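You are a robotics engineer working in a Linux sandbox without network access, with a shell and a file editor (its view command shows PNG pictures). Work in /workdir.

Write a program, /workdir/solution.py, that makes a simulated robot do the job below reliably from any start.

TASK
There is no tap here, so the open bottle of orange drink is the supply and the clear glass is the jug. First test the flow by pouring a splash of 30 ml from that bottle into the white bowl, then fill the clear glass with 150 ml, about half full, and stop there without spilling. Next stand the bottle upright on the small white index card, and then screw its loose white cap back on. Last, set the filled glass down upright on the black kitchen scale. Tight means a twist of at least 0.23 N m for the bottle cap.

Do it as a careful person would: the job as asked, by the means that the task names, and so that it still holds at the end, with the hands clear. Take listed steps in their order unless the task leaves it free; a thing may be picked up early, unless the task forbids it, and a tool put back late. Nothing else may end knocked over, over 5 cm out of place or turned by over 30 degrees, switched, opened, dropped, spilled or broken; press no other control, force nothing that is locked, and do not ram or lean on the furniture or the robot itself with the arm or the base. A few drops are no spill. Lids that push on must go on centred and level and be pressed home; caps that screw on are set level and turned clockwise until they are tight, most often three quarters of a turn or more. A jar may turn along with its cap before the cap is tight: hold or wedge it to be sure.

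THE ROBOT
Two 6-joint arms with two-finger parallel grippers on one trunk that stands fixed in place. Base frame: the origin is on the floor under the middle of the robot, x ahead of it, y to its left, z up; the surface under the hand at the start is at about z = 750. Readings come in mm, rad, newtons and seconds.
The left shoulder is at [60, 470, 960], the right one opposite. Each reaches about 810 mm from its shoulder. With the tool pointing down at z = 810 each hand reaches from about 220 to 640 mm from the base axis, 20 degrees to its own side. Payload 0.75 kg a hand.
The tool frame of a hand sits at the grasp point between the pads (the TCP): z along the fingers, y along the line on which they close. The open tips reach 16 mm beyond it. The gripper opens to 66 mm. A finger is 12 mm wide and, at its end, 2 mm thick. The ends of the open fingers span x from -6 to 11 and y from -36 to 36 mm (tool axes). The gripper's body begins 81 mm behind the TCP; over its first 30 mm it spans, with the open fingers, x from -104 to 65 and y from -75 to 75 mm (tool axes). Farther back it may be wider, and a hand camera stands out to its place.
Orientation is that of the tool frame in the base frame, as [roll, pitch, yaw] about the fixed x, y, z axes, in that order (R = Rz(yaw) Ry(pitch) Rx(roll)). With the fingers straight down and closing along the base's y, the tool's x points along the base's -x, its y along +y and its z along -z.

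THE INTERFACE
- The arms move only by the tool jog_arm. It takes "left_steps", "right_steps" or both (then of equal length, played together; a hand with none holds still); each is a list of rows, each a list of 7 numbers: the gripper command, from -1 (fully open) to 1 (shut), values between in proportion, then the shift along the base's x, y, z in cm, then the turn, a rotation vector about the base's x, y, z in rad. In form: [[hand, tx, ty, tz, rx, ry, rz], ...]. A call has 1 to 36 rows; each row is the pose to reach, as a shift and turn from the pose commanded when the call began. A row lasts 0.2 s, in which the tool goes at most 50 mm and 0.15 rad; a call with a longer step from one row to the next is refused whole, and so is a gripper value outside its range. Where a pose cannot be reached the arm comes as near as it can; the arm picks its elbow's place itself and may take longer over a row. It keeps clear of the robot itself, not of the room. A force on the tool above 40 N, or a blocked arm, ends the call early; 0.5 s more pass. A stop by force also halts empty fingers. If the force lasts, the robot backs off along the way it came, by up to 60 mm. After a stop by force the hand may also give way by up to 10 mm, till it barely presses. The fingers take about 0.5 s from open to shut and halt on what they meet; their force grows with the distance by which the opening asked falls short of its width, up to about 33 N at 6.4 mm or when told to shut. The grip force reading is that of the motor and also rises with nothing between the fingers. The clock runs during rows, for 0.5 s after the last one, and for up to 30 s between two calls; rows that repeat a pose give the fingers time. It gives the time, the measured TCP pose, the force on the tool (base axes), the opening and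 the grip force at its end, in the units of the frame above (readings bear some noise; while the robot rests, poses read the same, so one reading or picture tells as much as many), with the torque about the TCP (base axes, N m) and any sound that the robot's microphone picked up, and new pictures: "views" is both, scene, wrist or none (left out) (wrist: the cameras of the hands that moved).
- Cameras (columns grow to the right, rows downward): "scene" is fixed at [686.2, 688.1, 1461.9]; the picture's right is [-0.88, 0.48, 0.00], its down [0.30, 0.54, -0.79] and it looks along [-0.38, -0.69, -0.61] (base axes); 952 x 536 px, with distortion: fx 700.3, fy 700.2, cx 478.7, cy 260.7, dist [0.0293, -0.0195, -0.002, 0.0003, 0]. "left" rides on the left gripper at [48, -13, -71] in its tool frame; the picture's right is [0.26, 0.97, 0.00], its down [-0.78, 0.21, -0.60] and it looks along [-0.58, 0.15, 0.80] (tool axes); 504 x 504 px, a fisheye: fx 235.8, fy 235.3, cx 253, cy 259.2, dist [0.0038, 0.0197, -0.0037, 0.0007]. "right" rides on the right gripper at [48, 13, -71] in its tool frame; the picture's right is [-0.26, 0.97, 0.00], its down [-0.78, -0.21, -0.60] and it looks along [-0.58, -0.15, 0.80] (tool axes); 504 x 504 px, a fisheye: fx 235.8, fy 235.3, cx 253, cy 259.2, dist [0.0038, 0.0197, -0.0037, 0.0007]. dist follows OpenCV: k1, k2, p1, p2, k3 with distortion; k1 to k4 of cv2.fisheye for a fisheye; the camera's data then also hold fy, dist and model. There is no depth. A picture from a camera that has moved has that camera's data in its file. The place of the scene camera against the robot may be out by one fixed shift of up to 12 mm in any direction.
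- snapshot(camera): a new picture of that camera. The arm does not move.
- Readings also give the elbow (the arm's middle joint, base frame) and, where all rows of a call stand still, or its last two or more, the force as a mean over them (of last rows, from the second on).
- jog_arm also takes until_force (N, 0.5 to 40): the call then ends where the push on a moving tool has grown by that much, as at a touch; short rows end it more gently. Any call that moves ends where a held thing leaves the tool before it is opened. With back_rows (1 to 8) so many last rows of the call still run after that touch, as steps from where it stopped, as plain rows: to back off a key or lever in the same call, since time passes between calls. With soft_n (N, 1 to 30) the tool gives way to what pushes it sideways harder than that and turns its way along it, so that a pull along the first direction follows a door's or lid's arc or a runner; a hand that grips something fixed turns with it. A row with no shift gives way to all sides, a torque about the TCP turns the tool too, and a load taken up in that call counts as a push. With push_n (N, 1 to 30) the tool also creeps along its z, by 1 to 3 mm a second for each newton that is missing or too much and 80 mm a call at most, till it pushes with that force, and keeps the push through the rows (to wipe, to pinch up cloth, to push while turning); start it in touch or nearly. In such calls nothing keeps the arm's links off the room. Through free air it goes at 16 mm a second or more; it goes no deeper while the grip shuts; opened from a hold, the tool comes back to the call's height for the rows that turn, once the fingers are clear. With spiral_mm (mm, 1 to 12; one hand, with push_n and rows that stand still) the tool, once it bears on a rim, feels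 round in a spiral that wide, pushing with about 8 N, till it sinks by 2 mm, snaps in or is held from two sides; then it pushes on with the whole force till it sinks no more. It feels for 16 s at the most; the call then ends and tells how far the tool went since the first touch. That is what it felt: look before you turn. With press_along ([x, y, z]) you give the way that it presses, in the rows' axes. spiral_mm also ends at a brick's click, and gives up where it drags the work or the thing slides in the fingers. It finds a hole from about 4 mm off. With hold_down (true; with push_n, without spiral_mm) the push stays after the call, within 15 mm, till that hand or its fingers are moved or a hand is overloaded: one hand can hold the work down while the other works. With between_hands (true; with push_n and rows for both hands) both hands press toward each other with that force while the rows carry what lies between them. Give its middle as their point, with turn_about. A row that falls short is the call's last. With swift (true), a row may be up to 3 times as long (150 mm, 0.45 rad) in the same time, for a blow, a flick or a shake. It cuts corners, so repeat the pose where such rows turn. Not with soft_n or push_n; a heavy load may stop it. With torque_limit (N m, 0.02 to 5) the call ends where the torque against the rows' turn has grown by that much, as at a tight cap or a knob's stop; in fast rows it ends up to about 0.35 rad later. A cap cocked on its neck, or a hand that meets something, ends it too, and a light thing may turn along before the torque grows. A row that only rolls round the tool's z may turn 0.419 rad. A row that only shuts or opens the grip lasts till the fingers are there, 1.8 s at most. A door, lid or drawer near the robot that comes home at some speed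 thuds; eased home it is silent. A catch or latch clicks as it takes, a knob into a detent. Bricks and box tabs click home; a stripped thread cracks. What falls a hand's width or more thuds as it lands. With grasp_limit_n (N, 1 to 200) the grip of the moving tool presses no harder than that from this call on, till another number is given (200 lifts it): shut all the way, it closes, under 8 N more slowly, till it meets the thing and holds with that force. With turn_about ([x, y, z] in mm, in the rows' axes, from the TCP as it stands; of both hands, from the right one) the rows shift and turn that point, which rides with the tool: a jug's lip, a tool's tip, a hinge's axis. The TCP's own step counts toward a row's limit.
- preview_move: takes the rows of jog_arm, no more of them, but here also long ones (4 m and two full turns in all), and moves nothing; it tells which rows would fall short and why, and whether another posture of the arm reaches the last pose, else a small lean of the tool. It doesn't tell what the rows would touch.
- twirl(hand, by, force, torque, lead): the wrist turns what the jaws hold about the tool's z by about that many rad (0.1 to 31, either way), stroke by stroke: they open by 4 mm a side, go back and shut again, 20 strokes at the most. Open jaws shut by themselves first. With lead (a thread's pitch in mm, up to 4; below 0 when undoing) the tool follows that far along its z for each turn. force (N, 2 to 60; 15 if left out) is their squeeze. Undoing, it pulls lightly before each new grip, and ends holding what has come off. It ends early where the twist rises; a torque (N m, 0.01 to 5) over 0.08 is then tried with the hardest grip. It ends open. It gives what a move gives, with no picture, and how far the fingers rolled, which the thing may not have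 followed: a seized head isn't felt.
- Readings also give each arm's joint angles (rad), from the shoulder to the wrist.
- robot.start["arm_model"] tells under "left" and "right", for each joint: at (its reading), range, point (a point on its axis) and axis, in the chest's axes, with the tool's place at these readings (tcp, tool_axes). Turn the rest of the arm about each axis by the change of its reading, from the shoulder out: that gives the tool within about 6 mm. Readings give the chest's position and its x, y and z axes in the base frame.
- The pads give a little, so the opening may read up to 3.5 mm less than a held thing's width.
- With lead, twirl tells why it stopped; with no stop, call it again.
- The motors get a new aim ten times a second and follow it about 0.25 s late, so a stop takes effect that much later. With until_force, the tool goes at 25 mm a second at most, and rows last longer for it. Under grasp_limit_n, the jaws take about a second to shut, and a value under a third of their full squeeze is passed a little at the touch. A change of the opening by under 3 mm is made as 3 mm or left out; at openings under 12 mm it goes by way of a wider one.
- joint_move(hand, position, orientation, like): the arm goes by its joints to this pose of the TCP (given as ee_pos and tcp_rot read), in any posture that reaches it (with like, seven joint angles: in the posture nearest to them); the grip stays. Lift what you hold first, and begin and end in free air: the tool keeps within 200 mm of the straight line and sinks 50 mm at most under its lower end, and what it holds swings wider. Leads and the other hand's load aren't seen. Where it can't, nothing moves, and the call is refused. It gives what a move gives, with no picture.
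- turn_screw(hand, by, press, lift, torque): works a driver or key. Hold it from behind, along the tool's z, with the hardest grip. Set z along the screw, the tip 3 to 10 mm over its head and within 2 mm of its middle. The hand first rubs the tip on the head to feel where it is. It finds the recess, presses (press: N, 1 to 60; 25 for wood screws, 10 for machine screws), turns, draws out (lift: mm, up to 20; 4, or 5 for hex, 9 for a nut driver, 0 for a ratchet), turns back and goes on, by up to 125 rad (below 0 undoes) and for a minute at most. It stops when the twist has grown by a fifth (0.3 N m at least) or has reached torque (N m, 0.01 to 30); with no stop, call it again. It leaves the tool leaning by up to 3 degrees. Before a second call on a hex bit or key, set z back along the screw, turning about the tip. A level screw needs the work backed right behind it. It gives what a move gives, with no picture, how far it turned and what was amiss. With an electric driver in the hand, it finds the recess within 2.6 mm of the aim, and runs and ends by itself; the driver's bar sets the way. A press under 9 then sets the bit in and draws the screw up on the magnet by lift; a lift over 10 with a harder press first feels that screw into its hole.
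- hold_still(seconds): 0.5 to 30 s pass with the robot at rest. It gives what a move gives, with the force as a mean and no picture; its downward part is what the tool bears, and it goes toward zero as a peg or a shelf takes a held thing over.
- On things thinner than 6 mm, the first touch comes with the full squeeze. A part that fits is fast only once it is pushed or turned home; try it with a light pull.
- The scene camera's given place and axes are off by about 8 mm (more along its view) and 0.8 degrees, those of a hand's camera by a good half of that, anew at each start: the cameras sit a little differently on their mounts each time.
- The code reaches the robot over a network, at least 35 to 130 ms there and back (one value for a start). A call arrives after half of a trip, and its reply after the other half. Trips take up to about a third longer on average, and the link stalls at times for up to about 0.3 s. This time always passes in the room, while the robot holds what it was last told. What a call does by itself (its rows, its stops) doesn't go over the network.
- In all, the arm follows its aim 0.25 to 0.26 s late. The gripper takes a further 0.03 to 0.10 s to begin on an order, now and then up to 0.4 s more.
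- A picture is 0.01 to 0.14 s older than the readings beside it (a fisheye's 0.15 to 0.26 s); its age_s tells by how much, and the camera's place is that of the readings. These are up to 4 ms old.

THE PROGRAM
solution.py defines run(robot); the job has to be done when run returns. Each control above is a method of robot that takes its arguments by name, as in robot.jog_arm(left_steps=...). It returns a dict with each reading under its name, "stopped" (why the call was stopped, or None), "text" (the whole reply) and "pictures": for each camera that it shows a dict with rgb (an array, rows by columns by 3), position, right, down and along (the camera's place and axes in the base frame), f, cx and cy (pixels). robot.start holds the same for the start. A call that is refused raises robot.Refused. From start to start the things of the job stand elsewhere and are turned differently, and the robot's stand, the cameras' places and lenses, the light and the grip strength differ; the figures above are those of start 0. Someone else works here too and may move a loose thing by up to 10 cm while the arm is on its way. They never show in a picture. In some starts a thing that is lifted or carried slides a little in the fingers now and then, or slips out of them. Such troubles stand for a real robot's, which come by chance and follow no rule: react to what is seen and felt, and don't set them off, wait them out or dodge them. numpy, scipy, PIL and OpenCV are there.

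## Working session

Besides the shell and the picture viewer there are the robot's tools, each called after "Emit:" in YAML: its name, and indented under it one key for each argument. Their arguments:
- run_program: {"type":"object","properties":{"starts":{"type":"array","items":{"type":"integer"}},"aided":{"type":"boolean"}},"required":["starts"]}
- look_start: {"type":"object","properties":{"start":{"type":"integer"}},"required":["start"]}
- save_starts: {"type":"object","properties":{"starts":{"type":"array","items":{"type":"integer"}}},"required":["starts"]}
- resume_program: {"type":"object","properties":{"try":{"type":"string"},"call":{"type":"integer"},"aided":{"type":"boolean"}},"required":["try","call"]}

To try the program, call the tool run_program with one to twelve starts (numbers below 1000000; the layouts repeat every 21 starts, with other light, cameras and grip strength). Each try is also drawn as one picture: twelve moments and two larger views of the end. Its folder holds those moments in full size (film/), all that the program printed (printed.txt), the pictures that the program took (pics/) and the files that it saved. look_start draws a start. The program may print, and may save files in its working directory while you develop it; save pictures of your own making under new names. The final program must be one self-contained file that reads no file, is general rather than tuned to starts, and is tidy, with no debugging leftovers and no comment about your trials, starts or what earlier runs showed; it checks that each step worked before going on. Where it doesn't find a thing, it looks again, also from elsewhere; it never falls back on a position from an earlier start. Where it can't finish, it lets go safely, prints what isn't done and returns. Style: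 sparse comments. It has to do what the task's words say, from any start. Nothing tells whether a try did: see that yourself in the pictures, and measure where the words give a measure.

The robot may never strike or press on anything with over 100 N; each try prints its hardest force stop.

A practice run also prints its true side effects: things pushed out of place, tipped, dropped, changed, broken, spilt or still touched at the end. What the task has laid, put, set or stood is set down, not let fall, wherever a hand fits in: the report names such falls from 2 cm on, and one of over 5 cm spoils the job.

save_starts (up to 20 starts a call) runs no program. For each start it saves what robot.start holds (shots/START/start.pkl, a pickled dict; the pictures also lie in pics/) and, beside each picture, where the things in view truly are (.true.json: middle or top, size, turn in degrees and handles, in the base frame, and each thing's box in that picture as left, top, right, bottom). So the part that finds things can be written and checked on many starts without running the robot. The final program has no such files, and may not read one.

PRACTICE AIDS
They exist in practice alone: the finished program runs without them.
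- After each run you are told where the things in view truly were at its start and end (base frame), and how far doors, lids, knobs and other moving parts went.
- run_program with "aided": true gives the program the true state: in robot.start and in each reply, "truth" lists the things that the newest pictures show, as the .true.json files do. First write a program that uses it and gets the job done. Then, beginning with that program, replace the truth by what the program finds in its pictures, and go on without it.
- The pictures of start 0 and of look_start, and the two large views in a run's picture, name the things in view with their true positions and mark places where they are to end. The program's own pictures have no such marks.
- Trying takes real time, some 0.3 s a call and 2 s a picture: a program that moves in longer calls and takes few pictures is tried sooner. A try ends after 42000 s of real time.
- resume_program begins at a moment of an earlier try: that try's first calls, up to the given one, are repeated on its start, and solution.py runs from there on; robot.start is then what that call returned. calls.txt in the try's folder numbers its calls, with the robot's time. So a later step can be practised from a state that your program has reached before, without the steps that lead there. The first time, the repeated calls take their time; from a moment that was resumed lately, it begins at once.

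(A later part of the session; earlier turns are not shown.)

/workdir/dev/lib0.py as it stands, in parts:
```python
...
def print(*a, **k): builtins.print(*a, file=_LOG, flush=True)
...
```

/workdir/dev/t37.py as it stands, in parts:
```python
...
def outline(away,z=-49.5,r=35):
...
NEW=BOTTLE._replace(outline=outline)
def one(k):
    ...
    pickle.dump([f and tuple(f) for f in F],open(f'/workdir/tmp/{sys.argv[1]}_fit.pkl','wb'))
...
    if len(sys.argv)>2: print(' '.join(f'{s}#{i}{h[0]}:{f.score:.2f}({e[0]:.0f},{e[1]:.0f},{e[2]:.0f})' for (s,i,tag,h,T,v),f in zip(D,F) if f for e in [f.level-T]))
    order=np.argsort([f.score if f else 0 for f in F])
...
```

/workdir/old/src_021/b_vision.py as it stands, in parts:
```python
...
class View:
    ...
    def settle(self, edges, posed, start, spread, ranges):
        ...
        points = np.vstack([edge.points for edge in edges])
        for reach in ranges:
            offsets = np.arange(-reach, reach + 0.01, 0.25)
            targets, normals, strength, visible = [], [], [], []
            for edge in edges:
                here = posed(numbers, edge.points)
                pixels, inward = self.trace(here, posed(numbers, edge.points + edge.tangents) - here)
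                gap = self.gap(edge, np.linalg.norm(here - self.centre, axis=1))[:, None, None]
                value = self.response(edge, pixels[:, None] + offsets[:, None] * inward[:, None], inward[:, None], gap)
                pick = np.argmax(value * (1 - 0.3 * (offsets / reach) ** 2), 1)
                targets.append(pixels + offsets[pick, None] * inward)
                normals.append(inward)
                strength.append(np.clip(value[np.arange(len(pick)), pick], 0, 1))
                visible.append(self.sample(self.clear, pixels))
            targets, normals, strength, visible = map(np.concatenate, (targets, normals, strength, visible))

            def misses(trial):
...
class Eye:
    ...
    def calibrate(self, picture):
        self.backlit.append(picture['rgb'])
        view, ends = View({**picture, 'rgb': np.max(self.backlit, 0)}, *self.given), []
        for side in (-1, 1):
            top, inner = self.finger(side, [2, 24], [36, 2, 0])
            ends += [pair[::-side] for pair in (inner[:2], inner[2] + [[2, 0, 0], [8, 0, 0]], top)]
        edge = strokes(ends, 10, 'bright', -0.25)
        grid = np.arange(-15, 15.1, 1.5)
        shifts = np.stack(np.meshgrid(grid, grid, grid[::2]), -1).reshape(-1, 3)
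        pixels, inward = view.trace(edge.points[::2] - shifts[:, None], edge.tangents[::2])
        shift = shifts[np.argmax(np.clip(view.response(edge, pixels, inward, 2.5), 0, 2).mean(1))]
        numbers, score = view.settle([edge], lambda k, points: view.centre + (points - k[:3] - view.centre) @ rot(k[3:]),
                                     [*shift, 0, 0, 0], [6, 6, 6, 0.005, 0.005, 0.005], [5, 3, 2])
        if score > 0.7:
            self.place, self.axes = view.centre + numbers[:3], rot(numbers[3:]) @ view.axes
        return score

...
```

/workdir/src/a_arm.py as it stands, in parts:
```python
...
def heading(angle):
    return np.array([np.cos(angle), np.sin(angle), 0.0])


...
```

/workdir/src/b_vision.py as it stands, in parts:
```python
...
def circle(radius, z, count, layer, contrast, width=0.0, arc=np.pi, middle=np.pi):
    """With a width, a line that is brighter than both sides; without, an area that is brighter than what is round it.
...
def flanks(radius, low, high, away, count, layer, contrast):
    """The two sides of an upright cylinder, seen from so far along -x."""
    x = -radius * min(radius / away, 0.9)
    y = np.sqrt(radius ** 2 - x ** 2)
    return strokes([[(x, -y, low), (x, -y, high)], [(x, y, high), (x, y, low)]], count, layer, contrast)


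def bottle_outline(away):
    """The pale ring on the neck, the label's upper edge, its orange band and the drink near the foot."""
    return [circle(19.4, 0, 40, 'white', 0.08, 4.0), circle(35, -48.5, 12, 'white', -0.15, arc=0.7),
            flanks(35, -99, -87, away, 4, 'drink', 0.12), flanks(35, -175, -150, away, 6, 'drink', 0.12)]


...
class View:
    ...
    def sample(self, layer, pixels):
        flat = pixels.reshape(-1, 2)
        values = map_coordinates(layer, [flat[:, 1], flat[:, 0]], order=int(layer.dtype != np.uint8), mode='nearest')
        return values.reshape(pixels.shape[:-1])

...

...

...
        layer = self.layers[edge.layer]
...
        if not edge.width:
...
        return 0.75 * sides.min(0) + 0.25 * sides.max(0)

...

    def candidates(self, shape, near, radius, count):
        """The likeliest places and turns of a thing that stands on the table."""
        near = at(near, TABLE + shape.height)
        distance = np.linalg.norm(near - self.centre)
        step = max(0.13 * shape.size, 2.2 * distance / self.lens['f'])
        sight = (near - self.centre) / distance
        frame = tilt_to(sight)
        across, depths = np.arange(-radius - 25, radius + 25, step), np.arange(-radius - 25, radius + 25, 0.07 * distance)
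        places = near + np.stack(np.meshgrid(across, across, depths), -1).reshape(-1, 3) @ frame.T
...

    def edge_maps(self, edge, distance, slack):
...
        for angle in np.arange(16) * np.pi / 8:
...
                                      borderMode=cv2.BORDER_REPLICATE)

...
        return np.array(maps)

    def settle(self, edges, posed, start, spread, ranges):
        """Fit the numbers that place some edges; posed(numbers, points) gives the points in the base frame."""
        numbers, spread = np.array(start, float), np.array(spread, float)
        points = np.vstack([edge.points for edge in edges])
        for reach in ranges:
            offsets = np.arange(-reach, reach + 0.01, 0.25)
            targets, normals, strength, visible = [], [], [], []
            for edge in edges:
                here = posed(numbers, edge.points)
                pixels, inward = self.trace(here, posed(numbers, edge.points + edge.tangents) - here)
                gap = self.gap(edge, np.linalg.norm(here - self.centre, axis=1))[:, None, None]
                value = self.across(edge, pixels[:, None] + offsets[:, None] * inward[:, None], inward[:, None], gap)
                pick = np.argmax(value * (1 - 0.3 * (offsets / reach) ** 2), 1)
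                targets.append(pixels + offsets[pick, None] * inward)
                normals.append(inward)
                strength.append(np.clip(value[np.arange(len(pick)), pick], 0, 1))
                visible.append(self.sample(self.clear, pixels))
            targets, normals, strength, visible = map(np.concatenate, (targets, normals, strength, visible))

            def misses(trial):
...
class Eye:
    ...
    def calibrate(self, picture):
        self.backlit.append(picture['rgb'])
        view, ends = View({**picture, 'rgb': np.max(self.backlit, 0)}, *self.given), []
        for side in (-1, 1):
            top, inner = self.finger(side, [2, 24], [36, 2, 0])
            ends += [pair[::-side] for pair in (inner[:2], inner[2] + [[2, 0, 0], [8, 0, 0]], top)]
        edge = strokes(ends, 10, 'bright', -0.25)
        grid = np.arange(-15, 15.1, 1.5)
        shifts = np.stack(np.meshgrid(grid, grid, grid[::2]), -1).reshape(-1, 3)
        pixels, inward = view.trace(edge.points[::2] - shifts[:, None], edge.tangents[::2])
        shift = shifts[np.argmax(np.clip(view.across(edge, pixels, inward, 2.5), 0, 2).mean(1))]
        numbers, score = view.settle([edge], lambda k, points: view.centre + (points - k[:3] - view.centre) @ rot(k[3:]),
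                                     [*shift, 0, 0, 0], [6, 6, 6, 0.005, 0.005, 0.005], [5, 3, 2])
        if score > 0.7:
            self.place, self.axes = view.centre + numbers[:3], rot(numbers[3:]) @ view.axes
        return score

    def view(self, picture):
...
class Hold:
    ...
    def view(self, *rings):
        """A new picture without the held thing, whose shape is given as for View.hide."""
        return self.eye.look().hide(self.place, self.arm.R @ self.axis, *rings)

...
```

View /workdir/view/f3.png

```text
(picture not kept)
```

```bash
cd /workdir; python3 - <<'EOF'
p='/workdir/src/b_vision.py'; s=open(p).read()
a=s.index("    def response(self"); b=s.index("    def candidates(self")
s=s[:a]+'''    def response(self, edge, read):
        """1 where the picture shows this edge with its usual contrast; read(layer, k) reads so many gaps inward."""
        def contrast(a, b):
            return (a - b) / (a + b) / edge.contrast

        if edge.layer == 'any':
            value = np.hypot(*(contrast(read(self.layers[name], 1), read(self.layers[name], -1)) for name in ('bright', 'pale')))
            return np.minimum(value, value ** 0.3)
        layer = self.layers[edge.layer]
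        inside, outside = read(layer, 1), read(layer, -1)
        if not edge.width:
            return contrast(inside, outside)
        middle = sum(read(layer, k) for k in (-0.3, 0, 0.3)) / 3
        sides = np.stack([contrast(middle, inside), contrast(middle, outside)])
        return 0.75 * sides.min(0) + 0.25 * sides.max(0)

    def across(self, edge, pixels, inward, gap):
        return self.response(edge, lambda layer, k: self.sample(layer, pixels + k * gap * inward))

'''+s[b:]
a=s.index("    def edge_maps(self"); b=s.index("    def settle(self")
s=s[:a]+'''    def edge_maps(self, edge, distance, slack):
        gap, maps = self.gap(edge, distance) + 0.4, []
        for angle in np.arange(16) * np.pi / 8:
            def read(layer, k):
                return cv2.warpAffine(layer, np.c_[np.eye(2), -k * gap * heading(angle)[:2]], layer.shape[::-1],
                                      borderMode=cv2.BORDER_REPLICATE)

            maps.append(cv2.dilate(np.clip(self.response(edge, read), 0, 1), np.ones((2 * slack + 1, 2 * slack + 1), np.uint8)))
        return np.array(maps)

'''+s[b:]
s=s.replace("value = self.response(edge, pixels[:, None]","value = self.across(edge, pixels[:, None]")
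s=s.replace("np.clip(view.response(edge, pixels, inward, 2.5)","np.clip(view.across(edge, pixels, inward, 2.5)")
open(p,'w').write(s)
p='/workdir/dev/t37.py'; s=open(p).read()
a=s.index("    return [circle"); b=s.index("NEW=")
s=s[:a]+'''    return [circle(19.4,0,40,'white',0.08,4.0),circle(r,z,28,'any',0.13),
            flanks(35,-78,-54,away,4,'any',0.13),flanks(35,-99,-87,away,4,'drink',0.12),flanks(35,-175,-150,away,5,'drink',0.12)]
'''+s[b:]
s=s.replace("""    print(' '.join(""","""    print(len(F),np.percentile([f.score for f in F if f],[0,5,25,50,75]))
    if len(sys.argv)>2: print(' '.join(""")
open(p,'w').write(s)
EOF
time python3 dev/t37.py half v
```

```text
79 [0.44 0.54 0.74 0.79 0.81]
25#389l:0.73(-12,-23,6) 25#396r:0.81(3,11,-4) 25#404r:0.78(0,-1,-1) 25#406r:0.73(2,-3,-2) 25#408r:0.48(14,5,6) 25#412r:0.81(3,11,-4) 25#414r:0.85(3,14,-5) 25#417r:0.77(1,-3,-3) 25#419r:0.71(2,-4,-2) 25#421r:0.45(34,-1,-0) 25#426r:0.80(2,10,-5) 25#428r:0.84(1,13,-5) 25#431r:0.74(1,-2,-3) 25#433r:0.73(2,-4,-2) 25#435r:0.44(16,-12,-10) 25#480l:0.82(-16,-23,-1) 25#483l:0.54(2,-32,-15) 25#489l:0.50(6,-32,-1) 32#398l:0.80(8,8,-4) 32#404r:0.80(8,6,-7) 32#412r:0.82(11,-14,-2) 32#414r:0.77(11,-15,0) 32#416r:0.81(13,-12,-4) 32#454l:0.80(12,6,0) 32#457l:0.81(11,5,2) 32#463l:0.83(9,5,4) 36#436l:0.76(6,8,2) 36#440l:0.80(7,-1,-4) 36#442r:0.92(7,4,-1) 36#450r:0.79(5,-8,-3) 36#455r:0.79(5,-10,-2) 36#458r:0.69(4,-9,1) 36#463r:0.79(2,-8,2) 36#467r:0.57(18,-7,15) 36#471r:0.93(9,3,-0) 36#474r:0.73(5,-8,-6) 36#479r:0.63(12,-3,11) 36#483r:0.90(8,2,-1) 36#486r:0.77(5,-8,-1) 36#490r:0.55(8,-5,14) 36#494r:0.92(9,2,-1) 41#432l:0.80(15,24,-7) 41#438r:0.84(6,-7,-6) 41#446r:0.82(13,-8,5) 41#448r:0.76(13,-7,9) 41#450r:0.75(13,-5,7) 41#479r:0.74(10,-10,3) 41#481r:0.77(11,-5,9) 41#486r:0.79(10,-8,4) 41#488r:0.76(12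,-6,7) 41#493r:0.78(10,-9,3) 41#495r:0.77(11,-6,8) 41#500r:0.78(10,-9,1) 41#502r:0.77(11,-6,8) 41#505r:0.81(10,-5,8) 41#544l:0.80(24,19,-2) 41#549l:0.85(24,17,1) 41#555l:0.79(17,12,2) 41#557l:0.79(17,12,2) 41#561l:0.81(17,12,2) 41#564r:0.70(-7,-2,-2) 49#385l:0.80(1,-2,1) 49#389l:0.81(4,-6,-8) 49#391r:0.82(7,12,-10) 49#399r:0.80(-8,26,13) 49#404r:0.80(-11,26,9) 49#409r:0.77(-8,25,15) 49#411r:0.55(25,41,-5) 49#415r:0.66(-9,23,14) 49#454l:0.73(-0,-1,-4) 49#456l:0.74(1,-2,0) 49#459l:0.72(-0,-2,-1) 56#364l:0.83(22,23,4) 56#370r:0.83(14,3,-8) 56#383r:0.81(-13,30,10) 56#385r:0.76(-12,32,8) 56#440l:0.85(29,12,8) 56#445l:0.83(26,11,10) 56#451r:0.69(5,5,-6)
real	0m29.157s
user	0m49.879s
sys	0m3.245s
```

View /workdir/view/f3.png

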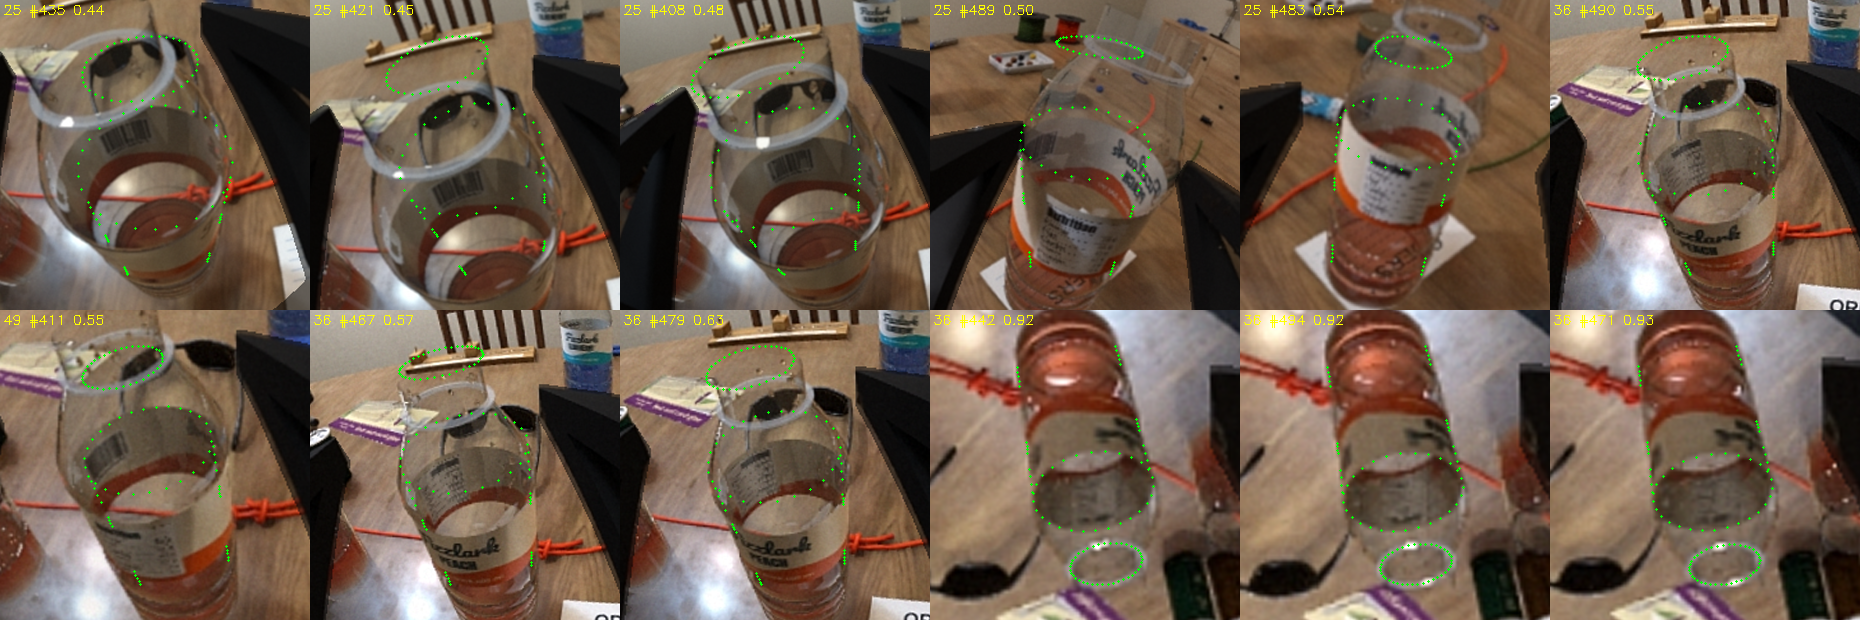

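```bash
cd /workdir; ls; wc -l src/*.py dev/*.py | tail -60; cat src/a_arm.py
```

```text
dev
old
pics
runs
shots
solution.py
src
start0
tmp
view
    66 dev/e7.py
    54 dev/e8.py
    51 dev/f1.py
    21 dev/f2.py
    15 dev/f3.py
    36 dev/f4.py
    46 dev/f5.py
    74 dev/fake.py
    25 dev/fakepour.py
    25 dev/fitk.py
    33 dev/harness.py
    18 dev/lay.py
   196 dev/lib0.py
    50 dev/log.py
    10 dev/mont.py
    50 dev/off.py
    19 dev/plot.py
    14 dev/sheet.py
     5 dev/short.py
     6 dev/t1.py
    24 dev/t10.py
    64 dev/t11.py
    21 dev/t12.py
    10 dev/t13.py
    28 dev/t14.py
     9 dev/t15.py
    16 dev/t16.py
     9 dev/t17.py
    13 dev/t18.py
    14 dev/t19.py
     7 dev/t2.py
    12 dev/t20.py
    22 dev/t21.py
    14 dev/t22.py
     7 dev/t23.py
     7 dev/t24.py
    18 dev/t25.py
     8 dev/t26.py
    13 dev/t27.py
    13 dev/t28.py
     9 dev/t29.py
     6 dev/t3.py
    11 dev/t30.py
    10 dev/t31.py
    26 dev/t32.py
    14 dev/t33.py
     9 dev/t34.py
     9 dev/t35.py
    10 dev/t36.py
    22 dev/t37.py
     9 dev/t4.py
    21 dev/t5.py
     9 dev/t6.py
    18 dev/t7.py
    22 dev/t8.py
    20 dev/t9.py
    14 dev/tab.py
     8 dev/trace.py
     9 dev/trace2.py
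  2996 total
"""Pour 30 ml into the bowl and 150 ml into the glass, cap the bottle on the card, set the glass on the scale.

Lengths are in mm and angles in rad, in the base frame, unless a name says otherwise.
"""
import re
from collections import namedtuple
from contextlib import suppress

import cv2
import numpy as np
from scipy.ndimage import map_coordinates
from scipy.spatial.transform import Rotation

TABLE = 750.0
UP = np.array([0.0, 0.0, 1.0])


class Trouble(Exception):
    """A step did not work and could not be mended."""


class Lost(Trouble):
    """A held thing has left the fingers."""


class Slid(Trouble):
    """A held thing has slid so far that it has to be gripped anew."""


def rot(vector):
    return Rotation.from_rotvec(np.array(vector, float)).as_matrix()


def rotvec(matrix):
    return Rotation.from_matrix(matrix).as_rotvec()


def rot_y(angle):
    return rot([0, angle, 0])


def rot_z(angle):
    return rot([0, 0, angle])


def tilt_to(up):
    return Rotation.align_vectors([up], [UP])[0].as_matrix()


def heading(angle):
    return np.array([np.cos(angle), np.sin(angle), 0.0])


def at(xy, z):
    return np.array([xy[0], xy[1], z], float)


def span(a, b):
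    return float(np.hypot(a[0] - b[0], a[1] - b[1]))


def tool(yaw, pitch, roll=0.0):
    """Fingers along yaw, pitched below the horizontal; the camera is below at roll 0 and on top at roll pi."""
    z = heading(yaw) * np.cos(pitch) - UP * np.sin(pitch)
    y = heading(yaw + np.pi / 2)
    return np.stack([np.cross(y, z), y, z], 1) @ rot_z(roll)


def ease(count):
    u = np.arange(1, count + 1) / count
    return 0.6 * u + 0.4 * u * u * (3 - 2 * u)


class Arm:
    """Moves one arm along joint paths, commanding ahead of each joint's sag and friction."""

    UPPER, KINK, FORE, HAND = np.hypot(60, 300), np.arctan2(60, 300), 300.0, 199.7
    LOW = np.array([-3.0, -1.8, 0.3, -3.0, 0.06, -2.9])
    HIGH = np.array([3.0, 1.215, 3.05, 3.0, 2.17, 2.9])
    STIFFNESS = np.array([145e3, 220e3])
    EASY_REACH = 545.0
    CLEAR = TABLE + 235
    PARKED = np.array([0.1, 0.1, 1.3, 0.0, 1.7, 0.0])
    BALLS = np.array([[x, 0, -96] for x in (-84, -50, 0, 45)] + [[48, 0, -87], [0, 0, -150], [0, 0, -200]]
                     + [[3, s * y, z] for y, z in ((30, -96), (56, -96), (44, -50), (38, -22), (34, 4)) for s in (-1, 1)])
    RADII = np.array([22.0] * 13 + [15.0] * 2 + [9.0] * 2)

    def __init__(self, bot, name):
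        self.bot, self.name = bot, name
        self.side = 1.0 if name == 'right' else -1.0
        start = bot.state
        self.shoulder = np.array(start['chest position']) + start['arm_model'][name]['point'][1]
        self.sag = np.array([0.0, 0.025, 0.006, 0.0, 0.003, 0.0])
        self.friction = np.array([0.003, 0.021, 0.008, 0.003, 0.006, 0.003])
        self.aim, self.aim_known = self.q, False
        self.grip = -1.0
        self.load = 0.0
        self.held_width = None

    def read(self, what):
        return np.array(self.bot.state[f'{self.name}_{what}'], float)

    @property
    def q(self):
        return np.delete(self.read('joint angles'), 2)

    @property
    def p(self):
        return self.forward(self.q)[0]

    @property
    def R(self):
        return self.forward(self.q)[1]

    @property
    def opening(self):
        return float(self.read('grip_width'))

    def forward(self, q):
        base = rot_z(self.side * q[0])
        fore = base @ rot_y(q[1] + q[2])
        elbow = self.shoulder + base @ rot_y(q[1]) @ [60, 0, 300]
        R = fore @ rot_z(self.side * q[3]) @ rot_y(q[4]) @ rot_z(self.side * q[5])
        return elbow + fore[:, 2] * self.FORE + R[:, 2] * self.HAND, R, elbow

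    def inverse(self, p, R):
        w = p - R[:, 2] * self.HAND - self.shoulder
        cos = np.clip((w @ w - self.UPPER ** 2 - self.FORE ** 2) / (2 * self.UPPER * self.FORE), -1, 1)
        bend = np.arccos(cos)
        lift = np.arctan2(np.hypot(w[0], w[1]), w[2]) - np.arctan2(self.FORE * np.sin(bend), self.UPPER + self.FORE * cos)
        return self.with_wrist([self.side * np.arctan2(w[1], w[0]), lift - self.KINK, bend + self.KINK], R)

    def with_wrist(self, q, R):
        M = (rot_z(self.side * q[0]) @ rot_y(q[1] + q[2])).T @ R
        wrist = [self.side * np.arctan2(M[1, 2], M[0, 2]), np.arccos(np.clip(M[2, 2], -1, 1)),
                 self.side * np.arctan2(M[2, 1], -M[2, 0])]
        return np.r_[q[:3], wrist]

    def bearing(self, p):
        return float(np.arctan2(p[1] - self.shoulder[1], p[0] - self.shoulder[0]))

    def reach(self, p, R):
        return float(np.linalg.norm(p - R[:, 2] * self.HAND - self.shoulder))

    def can(self, p, R, reach=EASY_REACH):
        q, spare = self.inverse(p, R), np.array([0, 0, 0, 0.15, 0.12, 0.15])
        return self.reach(p, R) <= reach and bool(np.all(q > self.LOW + spare) and np.all(q < self.HIGH - spare))

    def lowest(self, p, R):
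        return ((p + self.BALLS @ R.T)[:, 2] - self.RADII).min()

    def room(self, p, R, place, radius, top):
        """The gap between the hand and an upright cylinder."""
        balls = p + self.BALLS @ R.T
        aside = np.hypot(balls[:, 0] - place[0], balls[:, 1] - place[1]) - radius
        return float((np.hypot(np.maximum(aside, 0), np.maximum(balls[:, 2] - top, 0)) - self.RADII).min())

    def room_to(self, p, R, other_p, other_R):
        """The gap between the two hands in these poses."""
        mine, theirs = p + self.BALLS @ R.T, other_p + self.BALLS @ other_R.T
        return float((np.linalg.norm(mine[:, None] - theirs, axis=2) - self.RADII[:, None] - self.RADII).min())

    def yielding(self, q, force):
        """How far the joints give way to a downward force on the tool."""
        p, _, elbow = self.forward(q)
        levers = np.array([span(p, self.shoulder), span(p, self.shoulder) - span(elbow, self.shoulder)])
        return np.r_[0, force * levers / self.STIFFNESS, 0, 0, 0]

    def take_over(self):
        """Make the commanded pose a known one, as it is not at the start or after a stop of either arm."""
        self.aim = self.q - self.sag
        aim = self.aim - self.yielding(self.q, self.load)
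        p, R, _ = self.forward(aim)
        with suppress(Trouble):
            self.bot.call('joint_move', hand=self.name, position=p.tolist(),
                          orientation=Rotation.from_matrix(R).as_euler('xyz').tolist(), like=self.read('joint angles').tolist())
            self.aim, self.aim_known = aim, True

    def send(self, aims, **options):
        """Command these joint angles, a row each; gives the reason for a stop, or None."""
        rows, last = [], self.aim
        for aim in aims:
            (a, A, _), (b, B, _) = self.forward(last), self.forward(aim)
            count = int(max(np.linalg.norm(b - a) / 46, np.linalg.norm(rotvec(B @ A.T)) / 0.135)) + 1
            rows += [last + (aim - last) * (i + 1) / count for i in range(count)]
            last = aim
        for first in range(0, len(rows), 36):
            p0, R0, _ = self.forward(self.aim)
            poses = [self.forward(q) for q in rows[first:first + 36]]
            steps = [[self.grip, *((p - p0) / 10).tolist(), *rotvec(R @ R0.T).tolist()] for p, R, _ in poses]
            reply = self.bot.call('jog_arm', **{f'{self.name}_steps': steps}, **options)
            stopped = reply['stopped']
            short = reply.get(f'{self.name} hand out of reach, approached as far as the arm can') or ''
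            done = int(re.findall(r'row (\d+)', short)[-1]) if 'would meet' in short else len(steps)
            self.aim = rows[first + done - 1]
            for arm in (self.bot.left, self.bot.right) if stopped else ():
                arm.aim, arm.aim_known = arm.q - arm.sag, False
            self.check_hold(stopped or '')
            if stopped or done < len(steps):
                return stopped or short
        return None

    def check_hold(self, stopped):
        if self.held_width is None:
            return
        if 'held thing left' in stopped or self.opening < self.held_width - 10:
            raise Lost(f'the {self.name} hand lost what it held')
        if self.opening < self.held_width - 1.8:
            self.held_width = self.opening
            raise Slid(f'what the {self.name} hand holds has slid')

    def follow(self, path, press=0.0, learn=True, lean=0, rest=1, **options):
        """Follow joint angles. press: newtons downward; lean: the way that shoulder and elbow both push."""
        if not self.aim_known:
            self.take_over()
        start, way = self.q, np.zeros(6)
        passed, aims = start.copy(), []
        for q in path:
            moved = np.abs(q - passed) > 0.0012
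            way[moved], passed[moved] = np.sign(q - passed)[moved], q[moved]
            if lean:
                way[1:3] = lean
            if press:
                way[1], way[2] = 1, way[2] or 1
            aim = q - self.sag - self.yielding(q, self.load - press) + way * self.friction
            aims.append(np.where(way == 0, self.aim, aim))
        stopped = self.send(aims + aims[-1:] * rest, **options)
        if learn and self.aim_known and not stopped and not press:
            error = self.q - path[-1]
            valid = (way != 0) & ((np.abs(self.q - start) > 0.001) | (error * way < 0)) & (np.abs(error) < 0.04)
            self.sag += 0.55 * error * valid
            self.friction = np.maximum(self.friction - 0.25 * error * way * valid, 0.001)
        return stopped

    def straight(self, p, R, step, turn, about):
        p0, R0, _ = self.forward(self.q)
        w = rotvec(R @ R0.T)
        a, b = p0 + R0 @ about, p + R @ about
        path = []
        for u in ease(int(max(np.linalg.norm(b - a) / step, np.linalg.norm(w) / turn)) + 1):
            Ru = rot(w * u) @ R0
            path.append(self.inverse(a + (b - a) * u - Ru @ about, Ru))
        if np.any(path[-1] < self.LOW) or np.any(path[-1] > self.HIGH):
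            raise Trouble(f'the {self.name} hand cannot reach {np.round(p).tolist()}')
        return path

    def line(self, p, R=None, step=25.0, turn=0.08, within=4.0, about=(0, 0, 0), **options):
        """A straight move through free air; step and turn are per row of 0.2 s."""
        R = self.R if R is None else R
        for attempt in range(4):
            stopped = self.follow(self.straight(p, R, step, turn, np.array(about, float)), **options)
            if stopped:
                if attempt >= 2:
                    raise Trouble(f'the {self.name} arm was stopped: {stopped}')
                step, turn = step / 2, turn / 2
            elif np.linalg.norm(self.p - p) < within and np.linalg.norm(rotvec(R @ self.R.T)) < 0.01 * within:
                return
        if np.linalg.norm(self.p - p) > 15:
            raise Trouble(f'the {self.name} arm did not arrive')

    def raised(self, q):
        """These joint angles, with the shoulder turned up until the hand is above everything on the table."""
        q, R = np.array(q, float), self.forward(q)[1]
        for _ in range(4):
            p = self.forward(q)[0]
            missing = self.CLEAR - self.lowest(p, R)
            if missing > 0.5:
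                q = self.with_wrist(q - [0, missing / span(p - R[:, 2] * self.HAND, self.shoulder), 0, 0, 0, 0], R)
        return q

    def swing(self, q, step=0.11, shape=np.array, **options):
        """A move by the joints; shape may alter the angles along the way."""
        for _ in range(3):
            start = self.q
            path = [shape(start + (q - start) * u) for u in ease(int(np.abs(q - start).max() / step) + 1)]
            stopped = self.follow(path, **options)
            if not stopped:
                return
            step /= 2
        raise Trouble(f'the {self.name} arm was stopped: {stopped}')

    def lifted(self, q):
        """Like raised, but the wrist keeps its angles."""
        p, R, _ = self.forward(q)
        missing = max(self.CLEAR - self.lowest(p, R), 0)
        return q - [0, missing / max(span(p, self.shoulder), 150), 0, 0, 0, 0]

    def travel(self, q):
        """Up, over everything and down to these joint angles, with nothing in the hand that could spill."""
        up, over = self.raised(self.q), self.raised(q)
        if np.abs(up - self.q).max() > 0.005:
            self.swing(up, 0.06, lean=-1)
        self.draw_in(self.EASY_REACH)
        self.swing(over, shape=self.lifted)
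        if np.abs(over - q).max() > 0.005:
            self.swing(q, 0.05)

    def park(self):
        self.travel(self.PARKED)

    def stretch(self, p, R):
        """Near full stretch, shoulder and elbow turning against each other read as a large force: go up and over."""
        def level(q):
            return self.with_wrist(q, R)

        for _ in range(2):
            start, goal = self.q, self.inverse(p, R)
            goal = level(np.minimum(goal, self.HIGH))
            shoulder, elbow = (goal - start)[1:3]
            if shoulder * elbow < 0 and abs(elbow) > 0.02:
                over = level([goal[0], min(start[1], goal[1]), min(start[2], goal[2])])
                self.swing(over, 0.05, level, lean=-1)
                if self.q[1] - over[1] > 0.07:
                    raise Trouble(f'the {self.name} arm does not rise')
                shoulder = 1
            self.swing(goal, 0.04, level, lean=np.sign(shoulder))
            if np.linalg.norm(self.p - self.forward(goal)[0]) < 4:
                return

    def draw_in(self, reach, height=None):
        p, R = at(self.p, height or self.p[2]), self.R
        if self.reach(p, R) > reach + 10:
            wrist = p - R[:, 2] * self.HAND - self.shoulder
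            self.stretch(p - at(wrist, 0) * (1 - np.sqrt(reach ** 2 - wrist[2] ** 2) / np.hypot(*wrist[:2])), R)
        elif height:
            self.line(p, step=18)

    def burden(self, q):
        """The shoulder's work, as a distance. Beyond about 590 it can hold the load but not raise it."""
        p, R, _ = self.forward(q)
        return (p - R[:, 2] * (self.HAND - 98) - self.shoulder) @ heading(self.side * q[0]) + 39 * (self.load - 4.4)

    def pick_up(self, rise):
        """Lift straight up or, far out, by the elbow, which is strong enough at any distance."""
        R, top, path = self.R, self.p[2] + rise, [self.q]
        if self.burden(self.q) < 560:
            return self.line(at(self.p, top), step=6, within=6)
        for row in range(1, 30):
            if self.forward(path[-1])[0][2] < top:
                path.append(self.with_wrist(path[-1] - [0, 0, min(0.005 * row, 0.02), 0, 0, 0], R))
        self.follow(path, learn=False, lean=-1)

    def folded(self, turn, bearing):
        """The joint angles with the hand turned outward by so much and the TCP on this bearing."""
        q = self.with_wrist(self.q, rot_z(-self.side * turn) @ self.R)
        return q + [self.side * (bearing - self.bearing(self.forward(q)[0])), 0, 0, 0, 0, 0]

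    def hoist(self, height, room):
        """Raise a load that hangs clear of the table, folding the hand in where the shoulder needs that.

        room(p) tells how free a place on the way is.
        """
        for limit in (572, 545, 520):
            start = self.bearing(self.p)
            turn = next((turn for turn in np.arange(0, 1.6, 0.1) if self.burden(self.folded(turn, start)) < limit), 1.6)
            if turn:
                ways = [[self.folded(turn * u, start + aside * u) for u in ease(int(turn / 0.07) + 1)]
                        for aside in sorted(np.arange(-0.3, 0.31, 0.05), key=abs)]
                self.follow(max(ways, key=lambda way: sum(room(self.forward(q)[0]) for q in way)), learn=False, lean=-1)
            q, R = self.q, self.R
            self.follow([self.with_wrist(q - [0, rise, 0, 0, 0, 0], R) for rise in (0.01, 0.025, 0.04, 0.05)], learn=False, lean=-1)
            if q[1] - self.q[1] > 0.028:
                self.draw_in(505, height)
                return
        raise Trouble(f'the {self.name} arm cannot raise the load')

    def lower(self, floor, step=4.0):
        """Go down until something bears the hand, at most to this height; gives whether it did."""
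        p, R = self.p, self.R
        for z in np.arange(p[2] - step, floor - step, -step):
            stopped = self.follow([self.inverse(at(p, z), R)], learn=False, lean=1)
            if stopped or self.p[2] - z > 7:
                self.relax()
                return True
        return False

    def relax(self):
        """Stay here, pressing no more than the hand's load does."""
        self.send([self.q - self.sag] * 2)

    def set_opening(self, width, **options):
        self.grip = float(np.clip(1 - width / 33, -1, 1))
        self.send([self.aim] * 4, **options)
        return self.opening

    def release(self, width=66.0):
        self.held_width, self.load = None, 0.0
        self.set_opening(width)


class Bot:
    """The robot's newest readings and its two arms."""

    def __init__(self, robot):
        self.robot = robot
        self.state = dict(robot.start)
        self.left, self.right = Arm(self, 'left'), Arm(self, 'right')

    def call(self, control, **arguments):
        try:
            reply = getattr(self.robot, control)(**arguments)
        except self.robot.Refused as refusal:
            raise Trouble(f'{control} was refused: {refusal}') from refusal
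        self.state.update(reply)
        return reply
```

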